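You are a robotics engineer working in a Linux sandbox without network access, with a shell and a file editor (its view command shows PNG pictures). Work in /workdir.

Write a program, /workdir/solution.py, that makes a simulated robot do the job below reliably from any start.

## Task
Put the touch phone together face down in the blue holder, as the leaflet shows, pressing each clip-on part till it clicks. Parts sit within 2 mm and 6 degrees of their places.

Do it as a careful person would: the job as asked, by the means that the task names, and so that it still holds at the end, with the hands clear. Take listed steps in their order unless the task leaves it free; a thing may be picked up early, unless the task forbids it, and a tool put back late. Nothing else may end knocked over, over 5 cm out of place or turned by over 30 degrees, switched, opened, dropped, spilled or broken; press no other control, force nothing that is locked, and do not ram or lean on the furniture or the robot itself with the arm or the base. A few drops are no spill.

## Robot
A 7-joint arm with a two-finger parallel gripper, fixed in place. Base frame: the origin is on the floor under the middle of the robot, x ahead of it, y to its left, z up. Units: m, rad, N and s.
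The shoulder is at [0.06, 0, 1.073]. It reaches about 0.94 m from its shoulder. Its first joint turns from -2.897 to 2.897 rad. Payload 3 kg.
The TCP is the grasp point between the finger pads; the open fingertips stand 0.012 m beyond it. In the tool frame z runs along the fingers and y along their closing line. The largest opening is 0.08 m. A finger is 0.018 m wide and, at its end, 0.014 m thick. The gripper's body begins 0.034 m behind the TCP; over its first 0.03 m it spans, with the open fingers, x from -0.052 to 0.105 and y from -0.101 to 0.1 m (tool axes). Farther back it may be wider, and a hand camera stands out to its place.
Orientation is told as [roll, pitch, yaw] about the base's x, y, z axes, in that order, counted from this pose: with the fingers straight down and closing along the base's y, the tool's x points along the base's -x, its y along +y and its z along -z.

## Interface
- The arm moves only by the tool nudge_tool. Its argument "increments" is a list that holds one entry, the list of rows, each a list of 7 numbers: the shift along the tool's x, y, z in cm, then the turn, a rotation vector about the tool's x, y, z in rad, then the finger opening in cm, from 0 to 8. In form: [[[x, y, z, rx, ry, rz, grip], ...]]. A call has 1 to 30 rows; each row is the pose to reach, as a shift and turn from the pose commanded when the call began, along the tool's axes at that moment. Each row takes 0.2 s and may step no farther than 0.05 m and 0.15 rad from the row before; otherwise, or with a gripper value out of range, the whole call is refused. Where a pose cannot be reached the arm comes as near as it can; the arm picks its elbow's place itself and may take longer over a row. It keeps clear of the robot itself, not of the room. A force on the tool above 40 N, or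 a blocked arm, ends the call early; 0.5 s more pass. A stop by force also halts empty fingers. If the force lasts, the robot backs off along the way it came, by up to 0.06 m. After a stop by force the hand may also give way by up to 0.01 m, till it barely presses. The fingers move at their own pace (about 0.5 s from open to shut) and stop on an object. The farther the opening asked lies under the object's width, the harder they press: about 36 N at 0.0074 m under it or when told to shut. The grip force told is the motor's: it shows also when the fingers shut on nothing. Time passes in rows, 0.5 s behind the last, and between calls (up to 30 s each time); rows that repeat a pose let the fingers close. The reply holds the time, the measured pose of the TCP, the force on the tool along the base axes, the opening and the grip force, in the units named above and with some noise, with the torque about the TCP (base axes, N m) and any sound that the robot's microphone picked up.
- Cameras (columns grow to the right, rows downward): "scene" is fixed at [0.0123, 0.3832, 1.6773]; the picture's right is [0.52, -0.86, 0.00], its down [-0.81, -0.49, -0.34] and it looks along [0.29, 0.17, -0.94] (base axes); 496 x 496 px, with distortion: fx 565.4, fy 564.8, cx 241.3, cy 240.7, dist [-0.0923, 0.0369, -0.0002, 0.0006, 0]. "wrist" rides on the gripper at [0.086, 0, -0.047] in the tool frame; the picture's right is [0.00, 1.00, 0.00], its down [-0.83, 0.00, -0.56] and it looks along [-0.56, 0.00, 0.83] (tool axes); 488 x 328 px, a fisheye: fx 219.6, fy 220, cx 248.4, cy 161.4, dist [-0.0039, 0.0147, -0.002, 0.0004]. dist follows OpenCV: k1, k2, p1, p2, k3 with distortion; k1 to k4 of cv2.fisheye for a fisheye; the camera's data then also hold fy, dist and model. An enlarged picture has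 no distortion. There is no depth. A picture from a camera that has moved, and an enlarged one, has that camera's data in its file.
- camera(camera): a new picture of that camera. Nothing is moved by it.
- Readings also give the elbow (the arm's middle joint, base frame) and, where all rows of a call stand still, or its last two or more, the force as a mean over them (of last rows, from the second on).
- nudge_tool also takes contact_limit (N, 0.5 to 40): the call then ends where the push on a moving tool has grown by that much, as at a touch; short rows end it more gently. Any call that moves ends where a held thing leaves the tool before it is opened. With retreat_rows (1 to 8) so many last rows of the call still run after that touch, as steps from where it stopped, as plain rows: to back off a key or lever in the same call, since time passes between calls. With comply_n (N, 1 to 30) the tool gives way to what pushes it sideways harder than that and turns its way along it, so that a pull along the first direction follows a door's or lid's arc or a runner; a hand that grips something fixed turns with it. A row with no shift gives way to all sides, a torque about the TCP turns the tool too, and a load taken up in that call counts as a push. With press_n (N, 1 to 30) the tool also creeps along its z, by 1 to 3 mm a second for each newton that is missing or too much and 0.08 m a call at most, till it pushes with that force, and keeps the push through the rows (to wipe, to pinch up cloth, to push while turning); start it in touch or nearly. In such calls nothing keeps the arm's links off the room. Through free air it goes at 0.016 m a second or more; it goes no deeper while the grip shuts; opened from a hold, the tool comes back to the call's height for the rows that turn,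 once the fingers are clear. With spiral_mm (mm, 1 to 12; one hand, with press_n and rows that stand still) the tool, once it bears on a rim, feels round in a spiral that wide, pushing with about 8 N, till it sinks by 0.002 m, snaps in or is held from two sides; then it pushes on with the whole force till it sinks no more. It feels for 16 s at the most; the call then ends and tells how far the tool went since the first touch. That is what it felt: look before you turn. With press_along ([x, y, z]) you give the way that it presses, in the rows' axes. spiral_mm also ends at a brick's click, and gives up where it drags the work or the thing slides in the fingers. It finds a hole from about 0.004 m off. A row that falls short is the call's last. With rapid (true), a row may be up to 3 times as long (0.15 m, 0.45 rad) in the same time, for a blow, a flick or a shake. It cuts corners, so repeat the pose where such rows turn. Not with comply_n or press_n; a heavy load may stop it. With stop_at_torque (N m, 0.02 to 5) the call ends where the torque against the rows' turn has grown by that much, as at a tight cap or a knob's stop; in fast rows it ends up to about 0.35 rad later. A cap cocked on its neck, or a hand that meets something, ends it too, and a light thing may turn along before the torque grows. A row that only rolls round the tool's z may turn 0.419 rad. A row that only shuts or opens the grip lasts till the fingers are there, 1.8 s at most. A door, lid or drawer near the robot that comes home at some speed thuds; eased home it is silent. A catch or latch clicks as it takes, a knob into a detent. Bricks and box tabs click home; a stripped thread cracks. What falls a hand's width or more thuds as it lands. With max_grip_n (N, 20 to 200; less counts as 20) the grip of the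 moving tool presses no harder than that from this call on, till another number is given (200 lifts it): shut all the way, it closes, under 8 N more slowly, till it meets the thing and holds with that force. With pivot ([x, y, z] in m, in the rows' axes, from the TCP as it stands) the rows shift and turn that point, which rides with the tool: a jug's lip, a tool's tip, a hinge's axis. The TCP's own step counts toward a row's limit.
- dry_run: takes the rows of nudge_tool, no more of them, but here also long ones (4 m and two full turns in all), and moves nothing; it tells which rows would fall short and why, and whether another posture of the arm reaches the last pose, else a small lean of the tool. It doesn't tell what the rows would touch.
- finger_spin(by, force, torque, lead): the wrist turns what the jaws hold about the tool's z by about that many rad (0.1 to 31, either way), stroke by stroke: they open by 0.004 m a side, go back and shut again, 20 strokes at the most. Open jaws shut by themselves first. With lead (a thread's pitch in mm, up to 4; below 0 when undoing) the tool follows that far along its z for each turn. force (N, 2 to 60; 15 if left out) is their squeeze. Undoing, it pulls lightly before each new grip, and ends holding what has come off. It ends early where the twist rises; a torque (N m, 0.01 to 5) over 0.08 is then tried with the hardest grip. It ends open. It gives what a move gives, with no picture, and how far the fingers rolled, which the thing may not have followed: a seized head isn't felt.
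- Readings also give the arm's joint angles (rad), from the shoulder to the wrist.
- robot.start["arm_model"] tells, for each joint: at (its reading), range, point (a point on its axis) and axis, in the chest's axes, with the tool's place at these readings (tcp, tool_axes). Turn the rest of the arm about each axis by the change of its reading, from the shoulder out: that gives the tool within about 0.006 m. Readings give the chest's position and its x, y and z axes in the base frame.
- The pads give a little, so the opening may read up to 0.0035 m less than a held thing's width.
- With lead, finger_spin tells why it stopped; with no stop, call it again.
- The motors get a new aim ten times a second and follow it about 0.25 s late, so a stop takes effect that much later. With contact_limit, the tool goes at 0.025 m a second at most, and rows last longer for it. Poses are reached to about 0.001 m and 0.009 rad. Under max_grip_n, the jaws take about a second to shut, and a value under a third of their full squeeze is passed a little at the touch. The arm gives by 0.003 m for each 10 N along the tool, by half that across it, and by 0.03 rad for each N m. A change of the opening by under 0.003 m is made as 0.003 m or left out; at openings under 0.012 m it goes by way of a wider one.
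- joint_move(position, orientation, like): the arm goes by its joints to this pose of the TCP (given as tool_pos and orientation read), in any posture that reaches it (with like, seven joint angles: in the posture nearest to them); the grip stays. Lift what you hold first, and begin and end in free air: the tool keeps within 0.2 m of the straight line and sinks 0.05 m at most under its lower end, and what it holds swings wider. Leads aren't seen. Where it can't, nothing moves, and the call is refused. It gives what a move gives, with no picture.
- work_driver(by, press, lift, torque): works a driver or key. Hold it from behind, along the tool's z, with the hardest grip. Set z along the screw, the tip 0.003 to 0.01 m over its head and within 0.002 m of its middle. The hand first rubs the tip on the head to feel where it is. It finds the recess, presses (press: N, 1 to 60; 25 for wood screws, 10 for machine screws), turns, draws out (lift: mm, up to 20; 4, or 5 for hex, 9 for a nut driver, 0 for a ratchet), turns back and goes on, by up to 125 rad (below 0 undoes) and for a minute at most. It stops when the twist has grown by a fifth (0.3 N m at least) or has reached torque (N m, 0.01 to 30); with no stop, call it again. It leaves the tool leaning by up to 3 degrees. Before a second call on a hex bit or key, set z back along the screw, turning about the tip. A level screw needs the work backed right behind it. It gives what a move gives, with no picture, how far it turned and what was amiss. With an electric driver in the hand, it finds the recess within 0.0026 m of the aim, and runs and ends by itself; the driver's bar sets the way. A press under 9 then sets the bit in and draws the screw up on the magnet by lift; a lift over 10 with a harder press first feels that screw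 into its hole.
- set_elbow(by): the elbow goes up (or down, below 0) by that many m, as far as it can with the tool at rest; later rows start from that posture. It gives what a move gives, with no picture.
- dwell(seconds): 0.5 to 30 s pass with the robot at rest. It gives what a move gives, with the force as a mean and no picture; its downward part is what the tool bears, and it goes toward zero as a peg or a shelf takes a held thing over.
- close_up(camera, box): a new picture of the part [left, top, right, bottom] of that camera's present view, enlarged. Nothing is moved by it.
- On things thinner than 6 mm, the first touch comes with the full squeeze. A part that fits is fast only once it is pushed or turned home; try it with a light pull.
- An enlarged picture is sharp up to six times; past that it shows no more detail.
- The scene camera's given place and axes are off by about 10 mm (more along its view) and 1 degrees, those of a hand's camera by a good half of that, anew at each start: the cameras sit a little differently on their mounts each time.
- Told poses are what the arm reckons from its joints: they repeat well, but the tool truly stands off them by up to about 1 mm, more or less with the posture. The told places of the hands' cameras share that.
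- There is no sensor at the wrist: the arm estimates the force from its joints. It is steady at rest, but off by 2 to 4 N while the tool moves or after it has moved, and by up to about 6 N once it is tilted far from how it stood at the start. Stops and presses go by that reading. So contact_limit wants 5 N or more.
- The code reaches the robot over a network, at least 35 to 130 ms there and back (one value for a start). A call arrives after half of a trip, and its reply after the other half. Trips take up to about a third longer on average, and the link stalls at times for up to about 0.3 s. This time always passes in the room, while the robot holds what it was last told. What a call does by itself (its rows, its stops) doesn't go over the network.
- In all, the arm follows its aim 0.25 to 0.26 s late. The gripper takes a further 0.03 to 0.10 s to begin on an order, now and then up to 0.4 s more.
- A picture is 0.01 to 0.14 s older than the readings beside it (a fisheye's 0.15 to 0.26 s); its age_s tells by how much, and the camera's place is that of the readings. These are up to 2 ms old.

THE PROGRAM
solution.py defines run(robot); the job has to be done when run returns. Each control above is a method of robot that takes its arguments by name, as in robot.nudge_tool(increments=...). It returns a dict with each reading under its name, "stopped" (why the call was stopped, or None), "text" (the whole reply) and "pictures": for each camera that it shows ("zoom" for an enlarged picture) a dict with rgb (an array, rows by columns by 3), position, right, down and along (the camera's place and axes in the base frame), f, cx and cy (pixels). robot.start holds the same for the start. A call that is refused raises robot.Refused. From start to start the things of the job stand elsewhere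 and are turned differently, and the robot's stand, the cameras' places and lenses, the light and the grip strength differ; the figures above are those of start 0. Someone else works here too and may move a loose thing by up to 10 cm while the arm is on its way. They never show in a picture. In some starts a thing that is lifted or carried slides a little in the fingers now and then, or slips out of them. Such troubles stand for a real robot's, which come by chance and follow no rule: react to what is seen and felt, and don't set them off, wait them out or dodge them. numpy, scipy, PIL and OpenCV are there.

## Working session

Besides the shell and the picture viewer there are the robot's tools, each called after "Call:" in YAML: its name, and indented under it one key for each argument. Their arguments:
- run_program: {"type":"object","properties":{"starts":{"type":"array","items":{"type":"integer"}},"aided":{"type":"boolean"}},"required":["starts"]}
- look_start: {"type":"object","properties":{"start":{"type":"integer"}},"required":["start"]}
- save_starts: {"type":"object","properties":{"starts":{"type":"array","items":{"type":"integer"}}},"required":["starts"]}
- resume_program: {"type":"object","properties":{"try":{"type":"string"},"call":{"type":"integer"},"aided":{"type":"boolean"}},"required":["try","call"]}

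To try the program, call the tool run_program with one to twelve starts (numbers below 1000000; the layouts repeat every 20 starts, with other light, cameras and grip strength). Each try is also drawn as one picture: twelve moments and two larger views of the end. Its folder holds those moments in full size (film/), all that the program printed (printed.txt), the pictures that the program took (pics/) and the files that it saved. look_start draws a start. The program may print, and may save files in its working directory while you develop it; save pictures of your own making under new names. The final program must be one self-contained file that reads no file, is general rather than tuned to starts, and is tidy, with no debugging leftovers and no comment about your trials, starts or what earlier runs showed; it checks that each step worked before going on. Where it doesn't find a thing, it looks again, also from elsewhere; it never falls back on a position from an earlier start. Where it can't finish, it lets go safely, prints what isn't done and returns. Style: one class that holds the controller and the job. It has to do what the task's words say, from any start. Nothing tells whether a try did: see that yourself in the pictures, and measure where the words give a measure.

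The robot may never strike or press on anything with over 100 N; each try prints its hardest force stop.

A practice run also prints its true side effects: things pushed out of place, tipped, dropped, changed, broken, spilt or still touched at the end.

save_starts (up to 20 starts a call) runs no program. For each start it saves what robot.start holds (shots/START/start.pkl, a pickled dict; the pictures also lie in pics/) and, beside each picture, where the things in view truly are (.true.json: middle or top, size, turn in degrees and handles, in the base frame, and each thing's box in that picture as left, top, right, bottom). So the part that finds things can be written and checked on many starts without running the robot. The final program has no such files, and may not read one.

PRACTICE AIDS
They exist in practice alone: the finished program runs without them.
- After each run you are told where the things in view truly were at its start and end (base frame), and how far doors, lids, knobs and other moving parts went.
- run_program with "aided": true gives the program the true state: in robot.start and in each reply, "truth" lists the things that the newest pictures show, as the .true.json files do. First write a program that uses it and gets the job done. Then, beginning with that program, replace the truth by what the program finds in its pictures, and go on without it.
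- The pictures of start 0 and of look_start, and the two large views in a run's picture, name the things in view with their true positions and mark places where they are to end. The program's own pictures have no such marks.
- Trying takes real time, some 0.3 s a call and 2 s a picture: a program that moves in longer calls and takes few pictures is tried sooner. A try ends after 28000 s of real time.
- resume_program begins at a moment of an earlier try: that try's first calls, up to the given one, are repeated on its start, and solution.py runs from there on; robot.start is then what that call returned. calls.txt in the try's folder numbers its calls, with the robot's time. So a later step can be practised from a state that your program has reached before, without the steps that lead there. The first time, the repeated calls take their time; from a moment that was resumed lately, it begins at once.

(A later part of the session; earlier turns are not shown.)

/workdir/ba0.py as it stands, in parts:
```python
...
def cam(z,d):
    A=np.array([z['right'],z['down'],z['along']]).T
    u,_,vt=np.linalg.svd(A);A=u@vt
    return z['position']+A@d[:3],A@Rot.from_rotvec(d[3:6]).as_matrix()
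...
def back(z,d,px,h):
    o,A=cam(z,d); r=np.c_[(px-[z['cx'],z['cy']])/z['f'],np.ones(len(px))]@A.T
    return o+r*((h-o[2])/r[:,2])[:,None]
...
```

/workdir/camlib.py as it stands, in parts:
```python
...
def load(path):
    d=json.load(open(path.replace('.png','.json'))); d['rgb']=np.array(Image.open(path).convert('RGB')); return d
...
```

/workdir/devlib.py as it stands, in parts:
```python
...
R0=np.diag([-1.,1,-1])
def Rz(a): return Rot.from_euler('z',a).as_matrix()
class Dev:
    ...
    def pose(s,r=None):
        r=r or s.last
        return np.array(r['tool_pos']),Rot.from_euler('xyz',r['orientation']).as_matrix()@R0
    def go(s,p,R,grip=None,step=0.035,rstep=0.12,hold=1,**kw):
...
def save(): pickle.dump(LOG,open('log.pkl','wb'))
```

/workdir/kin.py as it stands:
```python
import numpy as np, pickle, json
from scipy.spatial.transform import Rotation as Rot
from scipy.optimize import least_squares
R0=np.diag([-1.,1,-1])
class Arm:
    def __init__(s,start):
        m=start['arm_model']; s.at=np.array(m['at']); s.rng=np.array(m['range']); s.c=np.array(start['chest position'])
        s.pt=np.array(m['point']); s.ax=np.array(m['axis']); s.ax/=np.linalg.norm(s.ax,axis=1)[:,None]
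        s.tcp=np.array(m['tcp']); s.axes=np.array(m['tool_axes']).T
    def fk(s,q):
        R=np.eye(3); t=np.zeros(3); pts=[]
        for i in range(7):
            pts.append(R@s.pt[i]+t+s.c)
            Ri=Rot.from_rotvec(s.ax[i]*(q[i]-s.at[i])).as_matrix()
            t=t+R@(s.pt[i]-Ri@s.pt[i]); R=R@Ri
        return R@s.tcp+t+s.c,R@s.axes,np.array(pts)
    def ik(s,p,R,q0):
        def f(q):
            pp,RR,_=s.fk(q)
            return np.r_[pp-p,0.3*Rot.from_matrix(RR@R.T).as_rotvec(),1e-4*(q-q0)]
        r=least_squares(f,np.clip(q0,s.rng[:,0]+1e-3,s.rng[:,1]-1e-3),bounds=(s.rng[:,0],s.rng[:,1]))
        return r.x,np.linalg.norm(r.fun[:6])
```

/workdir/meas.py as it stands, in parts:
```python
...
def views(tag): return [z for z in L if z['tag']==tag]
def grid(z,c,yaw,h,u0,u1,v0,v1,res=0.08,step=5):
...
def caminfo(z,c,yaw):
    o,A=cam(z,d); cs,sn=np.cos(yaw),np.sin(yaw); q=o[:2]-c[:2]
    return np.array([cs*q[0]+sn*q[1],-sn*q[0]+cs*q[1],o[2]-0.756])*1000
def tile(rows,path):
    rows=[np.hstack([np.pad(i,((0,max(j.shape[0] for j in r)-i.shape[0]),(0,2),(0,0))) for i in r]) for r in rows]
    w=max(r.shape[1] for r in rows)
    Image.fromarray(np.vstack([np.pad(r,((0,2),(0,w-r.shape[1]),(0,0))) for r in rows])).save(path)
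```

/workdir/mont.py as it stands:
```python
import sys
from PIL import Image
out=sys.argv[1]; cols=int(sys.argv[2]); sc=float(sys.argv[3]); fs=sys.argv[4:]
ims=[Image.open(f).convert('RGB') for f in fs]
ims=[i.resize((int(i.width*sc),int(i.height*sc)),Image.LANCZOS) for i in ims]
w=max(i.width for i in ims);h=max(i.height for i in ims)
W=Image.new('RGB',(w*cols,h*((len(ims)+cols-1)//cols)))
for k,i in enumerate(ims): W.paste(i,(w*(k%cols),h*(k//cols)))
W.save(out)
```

View /tmp/a.png

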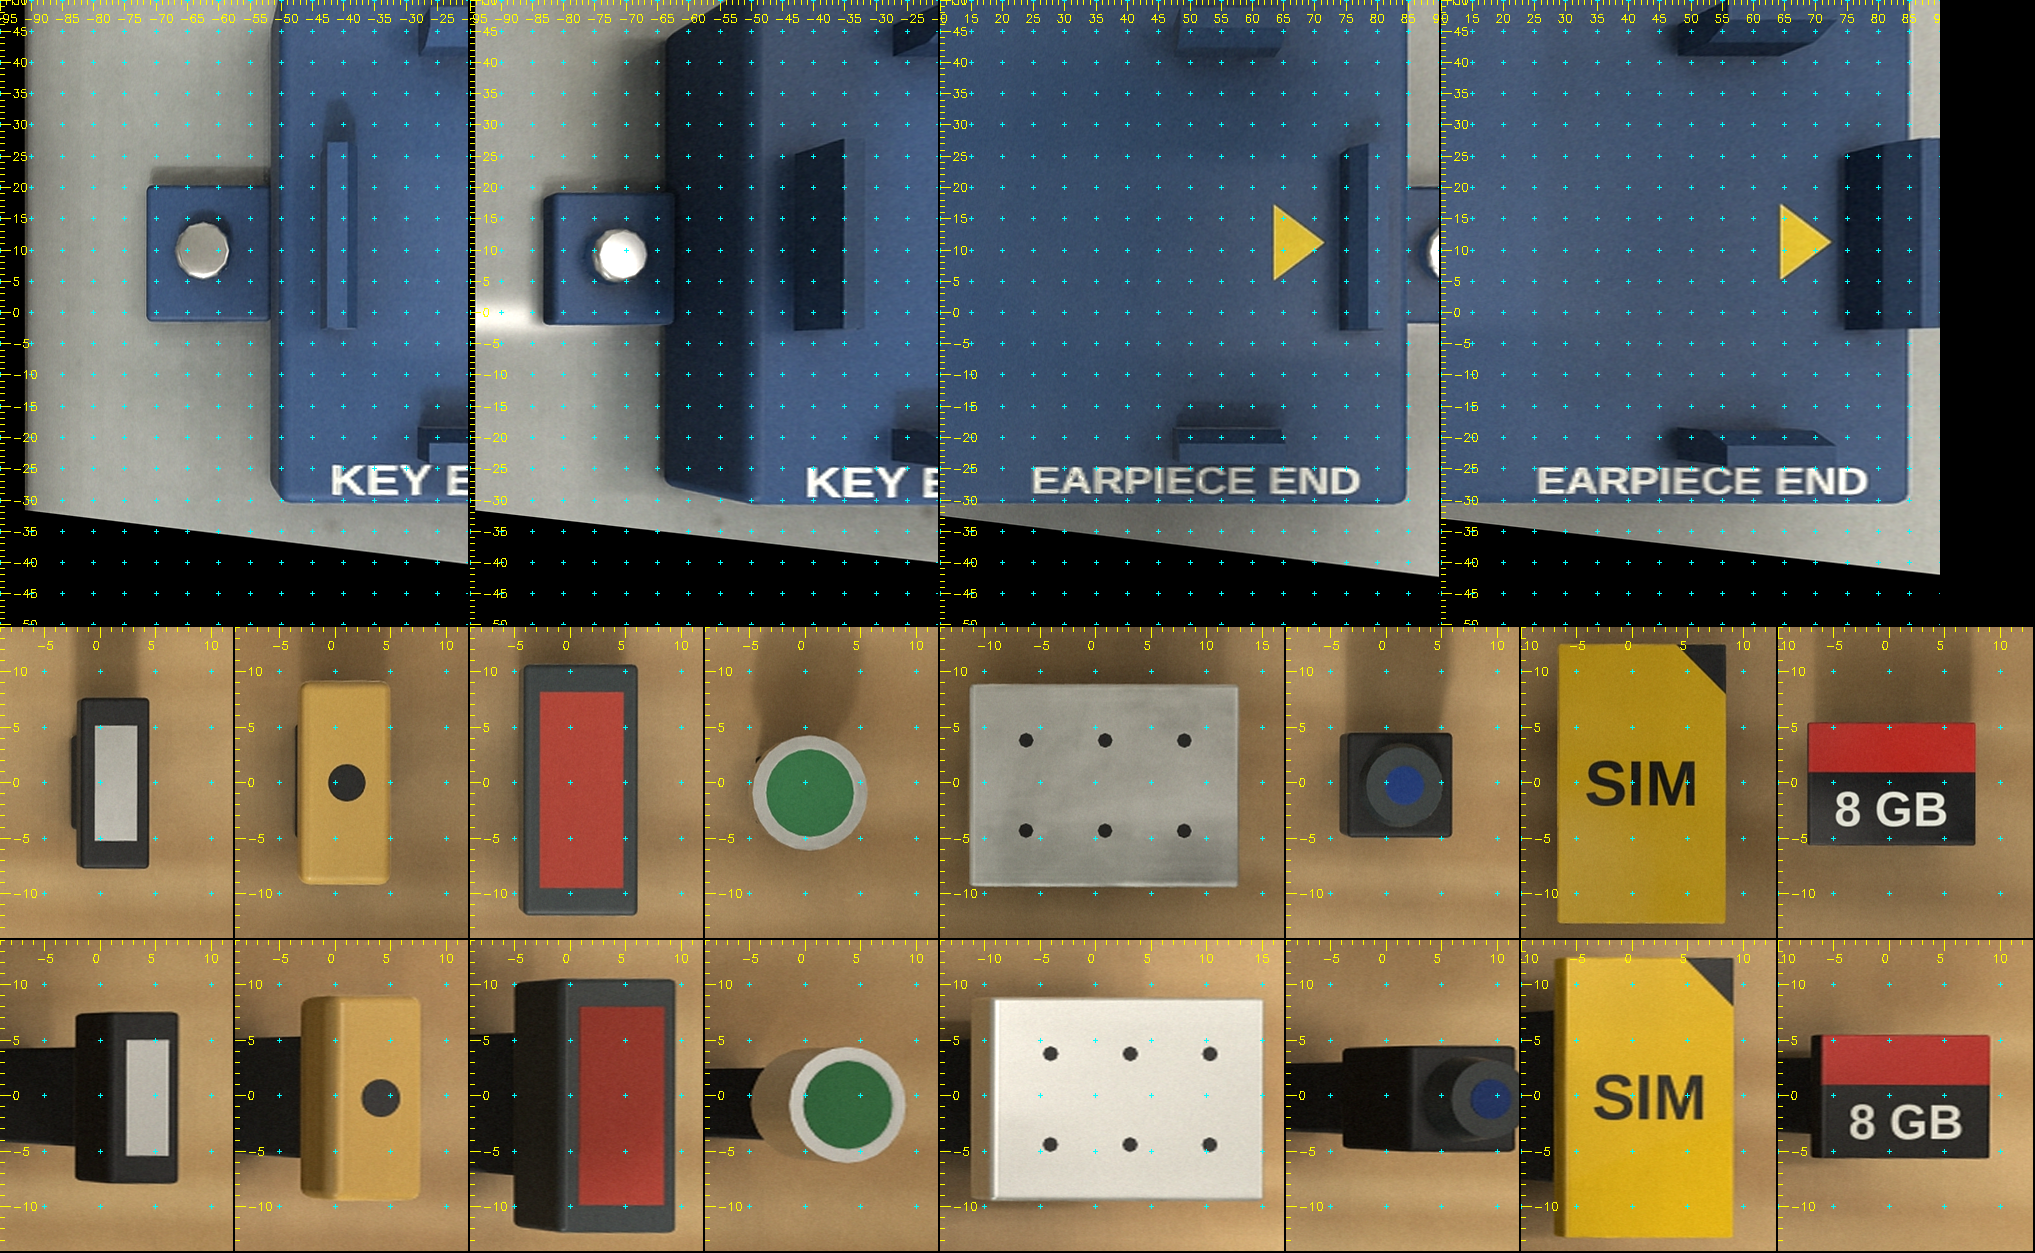

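```bash
cd /workdir; sed -i 's/; print(box,r\[.text.\])$//' devlib.py; cat > job.py <<'E'
np.set_printoptions(suppress=True,precision=2,linewidth=160)
def run(robot):
    D=Dev(robot); out=open('out.txt','w')
    def pr(*a): print(*a,file=out,flush=True)
    T={t['name']:t for t in robot.start['truth']}
    a=np.radians(T['touch panel']['yaw']); U=Rz(a); o=np.array(T['touch panel']['centre']); o[2]=0
    R=Rz(a)@R0
    cp,cR=D.pose()
    def mv(p,Rn,n=None,hold=1,grip=8):
        nonlocal cp,cR
        d=cR.T@(p-cp); w=Rot.from_matrix(cR.T@Rn).as_rotvec()
        n=n or max(1,int(np.ceil(max(np.linalg.norm(d)/.035,np.linalg.norm(w)/.12))))
        rows=[[float(x) for x in np.r_[d*100*k/n,w*k/n,grip]] for k in range(1,n+1)]
        D.last=robot.nudge_tool(increments=[rows+[rows[-1]]*hold]); cp,cR=p.copy(),Rn; err('mv')
    def err(t):
        p,Rm=D.pose(); pr(t,D.last['clock'],U.T@(p-cp)*1000,U.T@Rot.from_matrix(Rm@cR.T).as_rotvec()*1000,D.last['joint angles'],D.last['ft_force'],D.last['stopped'])
    def dw(k):
        for i in range(k): D.last=robot.dwell(seconds=0.5); err('  dw')
    mv(o+U@[.178,0,.95],R); dw(2)
    H=o+U@[.178,.131,.80]
    mv(H,R); dw(6)
    for d in ([.0003,0,0],[.0003,0,0],[0,-.0005,0],[0,0,-.0005],[0,0,-.01],[0,0,.01],[0,0,-.003]):
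        pr('step',d); mv(cp+U@d,R); dw(2)
    pr('home pocket'); mv(o+U@[.178,.1,.81],Rz(a+np.pi/2)@R0); mv(o+U@[.132,.131,.79],Rz(a+np.pi/2)@R0); dw(3)
    mv(o+U@[.132,.131,.78],Rz(a+np.pi/2)@R0); dw(3)
    R2=Rz(a+np.pi/2)@R0
    for u in (0.2,0.38):
        mv(o+U@[u,.1,.86],R2); D.snap(o+U@[u,.25,.80],0.12,'leaf')
        mv(o+U@[u,.08,.96],R2); D.snap(o+U@[u,.25,.80],0.12,'leaf')
    mv(o+U@[.05,.03,.86],R2);  D.snap(o+U@[0,.23,.78],0.12,'leaf')
    mv(o+U@[.0,.0,.84],R2);  D.snap(o+U@[0,0,.75],0.12,'tray')
    mv(o+U@[.0,.0,.84],R,grip=0)
    mv(o+U@[.0,-.058,.80],R,grip=0,hold=3); D.snap(o+U@[0,-.03,.75],0.08,'tray')
    # push the tray's left side a little
    mv(o+U@[-.082,.0,.80],R,grip=0)
    mv(o+U@[-.082,.0,.7545],R,grip=0,hold=3)
    r=D.go(o+U@[-.069,.0,.7545],R,grip=0,step=0.001,contact_limit=8); pr(r['text'])
    D.go(o+U@[-.09,.0,.7545],R,grip=0); D.go(o+U@[-.09,.0,.85],R,grip=0)
    pr([ (t['name'],t['centre'],t['yaw'],t['size']) for t in robot.camera(camera='wrist')['truth'] if 'rest' in t['name']])
    save()
E
cat devlib.py job.py > solution.py
```

```text
(no output)
```

Call:
run_program:
  starts: [19]
  aided: true

```text
start 19: the program ran to its end; ended at 71 s after 61 calls; force stops 0; side effects: none; picture: runs/006_start19/film.png
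truly, at the start (base frame, m): touch panel middle [0.225, 0.718, 0.76], turned -45.0 degrees; white display module middle [0.284, 0.777, 0.757], turned -45.0 degrees; earpiece middle [0.301, 0.643, 0.757], turned -45.0 degrees; home button middle [0.334, 0.609, 0.757], turned -45.0 degrees; main board middle [0.341, 0.834, 0.757], turned -45.0 degrees; ringer middle [0.332, 0.674, 0.758], turned -45.0 degrees; shield can middle [0.368, 0.575, 0.757], turned -45.0 degrees; square camera middle [0.402, 0.541, 0.76], turned -45.0 degrees; inner frame middle [0.482, 0.452, 0.759], turned -48.0 degrees; yellow sim card middle [0.4, 0.606, 0.756], turned -45.0 degrees; memory card middle [0.433, 0.572, 0.756], turned -45.0 degrees; teal battery middle [0.544, 0.508, 0.758], turned -48.0 degrees; rose gold cover middle [0.605, 0.562, 0.759], turned -48.0 degrees; small parts rest middle [0.367, 0.607, 0.748], turned -45.0 degrees
truly, at the end (base frame, m): touch panel middle [0.229, 0.715, 0.76], turned -44.0 degrees; white display module middle [0.287, 0.776, 0.757], turned -44.0 degrees; earpiece middle [0.301, 0.643, 0.757], turned -45.0 degrees; home button middle [0.334, 0.609, 0.757], turned -45.0 degrees; main board middle [0.343, 0.833, 0.757], turned -44.0 degrees; ringer middle [0.332, 0.674, 0.758], turned -45.0 degrees; coin motor middle [0.366, 0.64, 0.758], turned -45.0 degrees; shield can middle [0.368, 0.575, 0.757], turned -45.0 degrees; square camera middle [0.402, 0.541, 0.76], turned -45.0 degrees; inner frame middle [0.482, 0.452, 0.759], turned -48.0 degrees; yellow sim card middle [0.4, 0.606, 0.756], turned -45.0 degrees; memory card middle [0.433, 0.572, 0.756], turned -45.0 degrees; teal battery middle [0.544, 0.508, 0.758], turned -48.0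 degrees; rose gold cover middle [0.605, 0.562, 0.759], turned -48.0 degrees; panel rest middle [0.288, 0.775, 0.748], turned -44.0 degrees; small parts rest middle [0.367, 0.607, 0.748], turned -45.0 degrees
```

```bash
cd /workdir; cat runs/006_start19/out.txt | cut -c1-200;  python3 mont.py /tmp/m.png 4 .9 runs/006_start19/pics/*zoom.png
```

```text
mv 2.3 [ 0.19 -0.14 -0.1 ] [ 3.  -4.  -1.6] [1.131, 0.459, -0.017, 1.752, 0.005, 0.93, 1.899] [0.4, 0.2, 1.5] None
  dw 3.4 [ 0.19 -0.28  0.3 ] [ 4.  -3.   0.4] [1.131, 0.457, -0.017, 1.754, 0.005, 0.929, 1.899] [0.3, 0.0, 1.3] None
  dw 4.4 [ 0.19 -0.28  0.2 ] [ 4.  -3.   0.4] [1.131, 0.457, -0.017, 1.754, 0.005, 0.929, 1.899] [0.3, 0.0, 1.3] None
mv 6.4 [-0.23  0.1   0.6 ] [ 2.  -3.   0.4] [1.072, 1.152, -0.019, 0.939, 0.016, 1.051, 1.843] [-1.7, 0.6, 2.1] None
  dw 7.5 [-0.3   0.17  0.8 ] [ 3.  -3.  -1.6] [1.072, 1.15, -0.019, 0.941, 0.016, 1.047, 1.843] [-2.2, 0.7, 1.9] None
  dw 8.6 [-0.3   0.17  0.7 ] [ 4.   -4.    0.41] [1.072, 1.15, -0.019, 0.941, 0.016, 1.047, 1.843] [-2.2, 0.7, 2.0] None
  dw 9.6 [-0.3   0.17  0.7 ] [ 4.   -4.    0.41] [1.072, 1.15, -0.019, 0.941, 0.016, 1.047, 1.843] [-2.2, 0.7, 2.0] None
  dw 10.7 [-0.3   0.17  0.7 ] [ 4.   -4.    0.41] [1.072, 1.15, -0.019, 0.941, 0.016, 1.047, 1.843] [-2.1, 0.6, 1.9] None
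  dw 11.7 [-0.3   0.17  0.7 ] [ 4.  -3.  -1.6] [1.072, 1.15, -0.019, 0.941, 0.016, 1.047, 1.843] [-2.2, 0.7, 2.0] None
  dw 12.8 [-0.3   0.17  0.7 ] [ 4.  -3.   0.4] [1.072, 1.15, -0.019, 0.941, 0.016, 1.047, 1.843] [-2.2, 0.7, 2.0] None
step [0.0003, 0, 0]
mv 13.7 [-0.6   0.17  0.7 ] [ 4.   -4.   -1.59] [1.072, 1.15, -0.019, 0.941, 0.016, 1.047, 1.843] [-2.1, 0.6, 1.9] None
  dw 14.7 [-0.67  0.1   0.7 ] [ 4.   -4.    0.41] [1.072, 1.15, -0.019, 0.941, 0.016, 1.047, 1.843] [-2.2, 0.6, 1.9] None
  dw 15.8 [-0.67  0.1   0.7 ] [ 4.   -4.    0.41] [1.072, 1.15, -0.019, 0.941, 0.016, 1.047, 1.843] [-2.2, 0.7, 1.9] None
step [0.0003, 0, 0]
mv 16.7 [-0.97  0.1   0.7 ] [ 4.   -4.    0.41] [1.072, 1.15, -0.019, 0.941, 0.016, 1.047, 1.843] [-2.2, 0.7, 2.0] None
  dw 17.8 [-0.9   0.17  0.7 ] [ 3.  -4.  -1.6] [1.072, 1.15, -0.019, 0.941, 0.016, 1.047, 1.843] [-2.2, 0.7, 1.9] None
  dw 18.8 [-0.9   0.17  0.7 ] [ 4.   -4.   -0.59] [1.072, 1.15, -0.019, 0.941, 0.016, 1.047, 1.843] [-2.3, 0.6, 1.9] None
step [0, -0.0005, 0]
mv 19.8 [-0.2  -0.18  1.  ] [ 4.  -3.  -1.6] [1.072, 1.145, -0.019, 0.951, 0.016, 1.044, 1.841] [-1.5, 0.7, 1.3] None
  dw 20.8 [-0.2  -0.18  0.8 ] [ 4.  -3.  -1.6] [1.072, 1.145, -0.019, 0.951, 0.016, 1.044, 1.841] [-1.6, 0.6, 1.3] None
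  dw 21.9 [-0.2  -0.18  0.8 ] [ 4.  -3.  -1.6] [1.072, 1.145, -0.019, 0.951, 0.016, 1.044, 1.841] [-1.6, 0.6, 1.3] None
step [0, 0, -0.0005]
mv 22.8 [-0.13  0.03 -0.  ] [ 4.  -3.  -1.6] [1.072, 1.147, -0.019, 0.949, 0.016, 1.042, 1.841] [-0.1, 1.5, 1.2] None
  dw 23.9 [-0.13  0.03  0.1 ] [ 4.  -3.  -1.6] [1.072, 1.147, -0.019, 0.949, 0.016, 1.042, 1.841] [-0.1, 1.6, 1.3] None
  dw 24.9 [-0.13  0.03  0.1 ] [ 4.  -3.  -1.6] [1.072, 1.147, -0.019, 0.949, 0.016, 1.042, 1.841] [-0.1, 1.6, 1.2] None
step [0, 0, -0.01]
mv 25.9 [0.02 0.17 0.5 ] [ 4.  -3.  -1.6] [1.072, 1.169, -0.019, 0.934, 0.016, 1.035, 1.841] [-0.5, -0.4, 1.4] None
  dw 26.9 [-0.06  0.24  0.6 ] [ 4.  -3.  -1.6] [1.072, 1.169, -0.019, 0.935, 0.016, 1.035, 1.841] [-0.4, -0.4, 1.4] None
  dw 28.0 [0.02 0.17 0.5 ] [ 4.  -3.  -1.6] [1.072, 1.169, -0.019, 0.935, 0.016, 1.035, 1.841] [-0.4, -0.4, 1.4] None
step [0, 0, 0.01]
mv 28.9 [-0.2  -0.04  0.4 ] [ 3.  -4.   0.4] [1.072, 1.147, -0.019, 0.948, 0.016, 1.044, 1.841] [-0.7, -0.8, -1.0] None
  dw 30.0 [-0.2  -0.04  0.4 ] [ 3.  -4.  -1.6] [1.072, 1.147, -0.019, 0.948, 0.016, 1.044, 1.841] [-0.7, -0.8, -1.1] None
  dw 31.0 [-0.2  -0.04  0.4 ] [ 4.   -4.    0.41] [1.072, 1.147, -0.019, 0.948, 0.016, 1.044, 1.841] [-0.7, -0.8, -1.0] None
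step [0, 0, -0.003]
mv 32.0 [-0.2  0.1  0.5] [ 4.  -3.  -1.6] [1.072, 1.154, -0.019, 0.946, 0.016, 1.04, 1.841] [-2.1, 0.4, 0.0] None
  dw 33.0 [-0.2  0.1  0.7] [ 4.  -3.  -1.6] [1.072, 1.154, -0.019, 0.946, 0.016, 1.04, 1.841] [-2.1, 0.4, 0.1] None
  dw 34.1 [-0.2  0.1  0.6] [ 4.  -3.  -1.6] [1.072, 1.154, -0.019, 0.946, 0.016, 1.04, 1.841] [-2.1, 0.4, 0.0] None
home pocket
mv 37.6 [-0.3  -0.09  0.3 ] [-2.  -1.   3.6] [0.911, 1.007, 0.239, 1.21, -0.25, 0.956, 0.398] [0.1, 0.3, 2.2] None
mv 38.8 [-0.05  0.24  0.1 ] [ 0.   0.  -0.4] [1.025, 1.311, 0.227, 0.688, -0.239, 1.162, 0.394] [-0.3, -0.9, -0.4] None
  dw 39.9 [0.09 0.38 0.5 ] [ 0.   0.  -0.4] [1.025, 1.309, 0.227, 0.689, -0.239, 1.161, 0.394] [0.0, -1.3, -0.9] None
  dw 40.9 [0.09 0.38 0.5 ] [ 0.   0.  -0.4] [1.025, 1.309, 0.227, 0.689, -0.239, 1.161, 0.394] [0.0, -1.3, -0.9] None
  dw 42.0 [0.09 0.38 0.5 ] [ 0.   0.  -0.4] [1.025, 1.309, 0.227, 0.689, -0.239, 1.161, 0.394] [0.0, -1.4, -0.9] None
mv 42.9 [-0.48 -0.04  0.4 ] [ 0.   0.  -0.4] [1.028, 1.335, 0.223, 0.668, -0.239, 1.155, 0.394] [-0.1, -0.4, 1.8] None
  dw 43.9 [-0.41  0.03  0.3 ] [ 0.   0.  -0.4] [1.028, 1.333, 0.223, 0.668, -0.239, 1.155, 0.394] [-0.1, -0.4, 1.9] None
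  dw 45.0 [-0.41  0.03  0.3 ] [ 0.   0.  -0.4] [1.028, 1.333, 0.223, 0.668, -0.239, 1.155, 0.394] [-0.1, -0.4, 1.9] None
  dw 46.0 [-0.41  0.03  0.3 ] [ 0.   0.  -0.4] [1.028, 1.333, 0.223, 0.668, -0.239, 1.155, 0.394] [-0.1, -0.4, 1.9] None
mv 47.6 [0.25 0.55 0.9 ] [ 2.  -0.  -0.4] [0.869, 0.895, 0.248, 1.276, -0.23, 0.997, 0.367] [0.1, 0.1, 0.9] None
mv 49.0 [-0.17  0.04  0.6 ] [2.  0.  1.6] [0.846, 0.695, 0.278, 1.361, -0.197, 1.112, 0.365] [1.2, 0.4, 0.5] None
mv 51.0 [-0.21 -0.37  0.5 ] [0.  0.  1.6] [0.63, 0.801, 0.22, 1.44, -0.197, 0.922, 0.119] [-0.9, -0.5, 0.1] None
mv 52.4 [-0.   -0.52  0.4 ] [ 2.  -0.  -0.4] [0.602, 0.599, 0.25, 1.517, -0.162, 1.045, 0.105] [0.3, 1.1, 0.3] None
mv 55.2 [-0.64  0.26  0.3 ] [ 0.   0.  -0.4] [1.061, 0.86, 0.281, 1.349, -0.26, 0.969, 0.611] [0.0, -1.5, -1.1] None
mv 56.4 [-0.49 -0.21  0.2 ] [2.  0.  1.6] [1.138, 0.887, 0.281, 1.356, -0.272, 0.935, 0.696] [-0.4, 1.6, 0.6] None
mv 60.0 [-0.35  0.07  0.7 ] [-5.   -0.01  2.4 ] [1.436, 0.871, -0.124, 1.354, 0.12, 0.929, 2.066] [-0.4, -1.0, -0.3] None
mv 61.8 [ 0.21 -0.05  0.3 ] [-1.  -0.   3.4] [1.531, 0.796, -0.164, 1.62, 0.176, 0.742, 2.068] [0.0, -0.3, -1.1] None
mv 63.3 [-0.17 -0.14  0.2 ] [-3.   -0.01  3.4 ] [1.637, 1.187, -0.386, 0.935, 0.408, 1.086, 2.07] [-0.7, -0.2, -0.3] None
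mv 64.8 [0.4  0.14 0.6 ] [-1.  -0.   3.4] [1.616, 1.285, -0.365, 0.866, 0.408, 1.051, 2.079] [-0.9, -0.2, 1.0] None
clock: 68.2
tool_pos: [0.1762, 0.767, 0.7549]
orientation: [-0.002, 0.002, -0.791]
ft_force: [-0.9, 1.5, -1.0]
ft_torque: [-0.13, -0.02, -0.04]
grip_width: 0.0
grip_force: 25.6
joint angles: [1.621, 1.239, -0.367, 0.956, 0.415, 1.009, 2.058]
elbow: [0.0729, 0.3249, 1.1031]
joints allow a turn about the tool's z of: [0.0, -6.109]
chest position: [0.0001, -0.0001, 1.0727]
chest axes: [[1.0, 0.0, 0.0], [0.0, 1.0, 0.0], [0.0, 0.0, 1.0]]
[('panel rest', [0.288, 0.775, 0.748], -44.0, [0.132, 0.244, 0.016]), ('small parts rest', [0.367, 0.607, 0.748], -45.0, [0.196, 0.088, 0.016])]
```

View /tmp/m.png

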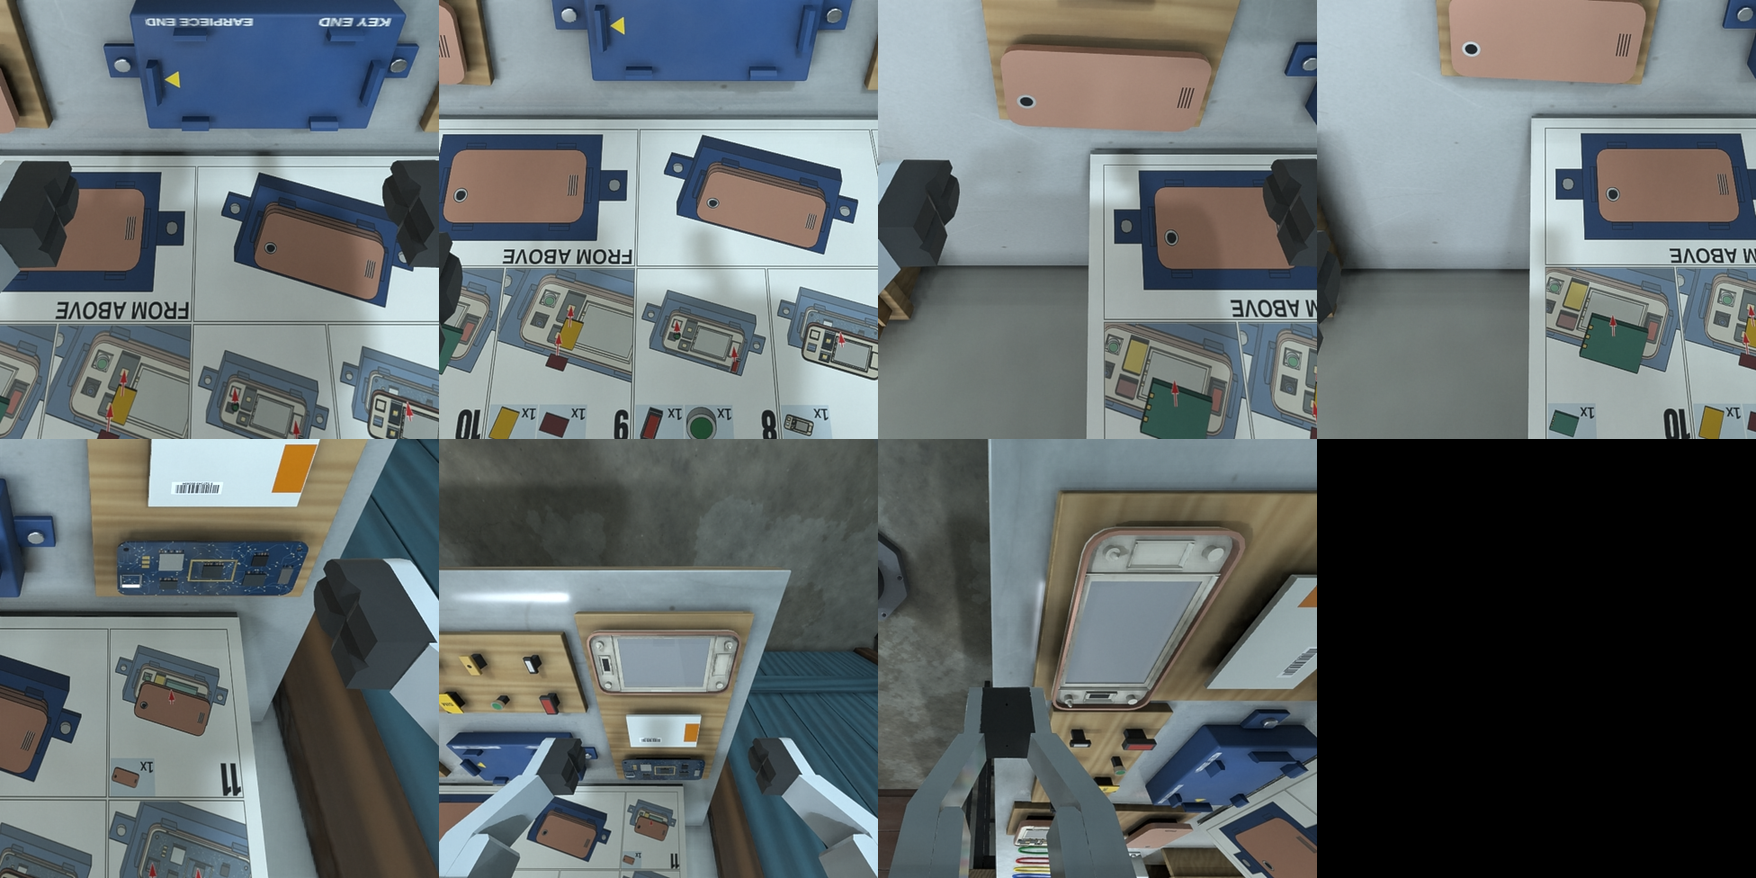

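```bash
cd /workdir
python3 -c "
from ba0 import *
import json
L=pickle.load(open('runs/006_start19/log.pkl','rb')); d=np.zeros(6)
o=np.array([.225,.718,0]);M=np.array([[.7071,-.7071,0],[.7071,.7071,0],[0,0,1]])
sift=cv2.SIFT_create(); from camlib import tri
def ray(z,p):
    oo,A=cam(z,d); r=A@np.r_[(np.array(p)-[z['cx'],z['cy']])/z['f'],1]; return oo,r/np.linalg.norm(r)
P=[]
for a,b in ((0,1),(2,3)):
    k0,d0=sift.detectAndCompute(L[a]['rgb'],None);k1,d1=sift.detectAndCompute(L[b]['rgb'],None)
    for m,n in cv2.BFMatcher().knnMatch(d0,d1,k=2):
        if m.distance<.75*n.distance:
            r0,r1=ray(L[a],k0[m.queryIdx].pt),ray(L[b],k1[m.trainIdx].pt); X=tri([r0,r1])
            if np.linalg.norm(np.cross(X-r0[0],r0[1]))<.001: P.append(M@(X-o))
P=np.array(P); Q=P[(P[:,1]>.2)&(P[:,1]<.4)]
for it in range(4):
    c=np.polyfit(Q[:,2]-.74,Q[:,1],1); r=Q[:,1]-np.polyval(c,Q[:,2]-.74); Q=Q[abs(r)<2*r.std()]
print(len(Q),c,r.std(),Q.min(0),Q.max(0)); print(P[P[:,1]<.2])
print('table edge',(back(L[5],d,np.array([[50,145],[390,146]]),.74)-o)@M.T,'tray',(back(L[5],d,np.array([[152,193],[349,194]]),.746)-o)@M.T)
for i in range(0,20,3):
    s=pickle.load(open(f'shots/{i}/start.pkl','rb'));z=s['pictures']['wrist']
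    R=Rot.from_euler('xyz',s['orientation']).as_matrix()@R0
    print(np.round(R.T@(z['position']-np.array(s['tool_pos']))*1000,1),z['along']@R)
"
```

```text
304 [0.533 0.228] 0.002762961990119819 [0.092 0.23  0.745] [0.381 0.302 0.878]
[[0.313 0.177 0.758]
 [0.262 0.153 0.756]
 [0.262 0.153 0.756]
 [0.253 0.143 0.756]
 [0.236 0.133 0.776]
 [0.232 0.151 0.771]
 [0.225 0.146 0.768]
 [0.225 0.146 0.768]]
table edge [[ 0.126 -0.068  0.74 ]
 [-0.092 -0.068  0.74 ]] tray [[ 0.066 -0.039  0.746]
 [-0.071 -0.039  0.746]]Traceback (most recent call last):
  File "<string>", line 23, in <module>
    R=Rot.from_euler('xyz',s['orientation']).as_matrix()@R0
                                                         ^^
NameError: name 'R0' is not defined. Did you mean: 'r0'?
```

```bash
cd /workdir; python3 -c "
from meas import *
y=-np.pi/4
V=views('white display module');c=np.array([.192,.684])
for z in V: print(caminfo(z,c,y))
r1=[grid(V[0],c,y,.7595,-40,0,-28,28,.12),grid(V[1],c,y,.7595,-40,40,-28,28,.12),grid(V[2],c,y,.7595,0,40,-28,28,.12)]
y=-np.radians(44);V=views('teal battery');c=np.array([.437,.408])
for z in V: print(caminfo(z,c,y))
r1+=[grid(V[0],c,y,.7616,-28,28,-22,22,.11)]
V=views('rose gold cover');c=np.array([.494,.467])
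for z in V: print(caminfo(z,c,y))
r2=[grid(V[0],c,y,.762,-62,-25,-32,32,.1),grid(V[1],c,y,.762,-62,-25,-32,32,.1),grid(V[2],c,y,.762,25,62,-32,32,.1),grid(V[3],c,y,.762,25,62,-32,32,.1)]
tile([r1,r2],'/tmp/a.png')
"
```

```text
[-55.332   1.996 109.833]
[-140.744    0.876   90.922]
[ 16.729   1.796 110.321]
[-68.69    1.937  90.522]
[-19.322   1.147 111.12 ]
[-105.055    4.128   90.921]
[-56.069 -38.402 112.833]
[-141.388  -35.692   92.02 ]
[ 15.407 -39.419 112.32 ]
[-69.138 -37.112  92.435]
```

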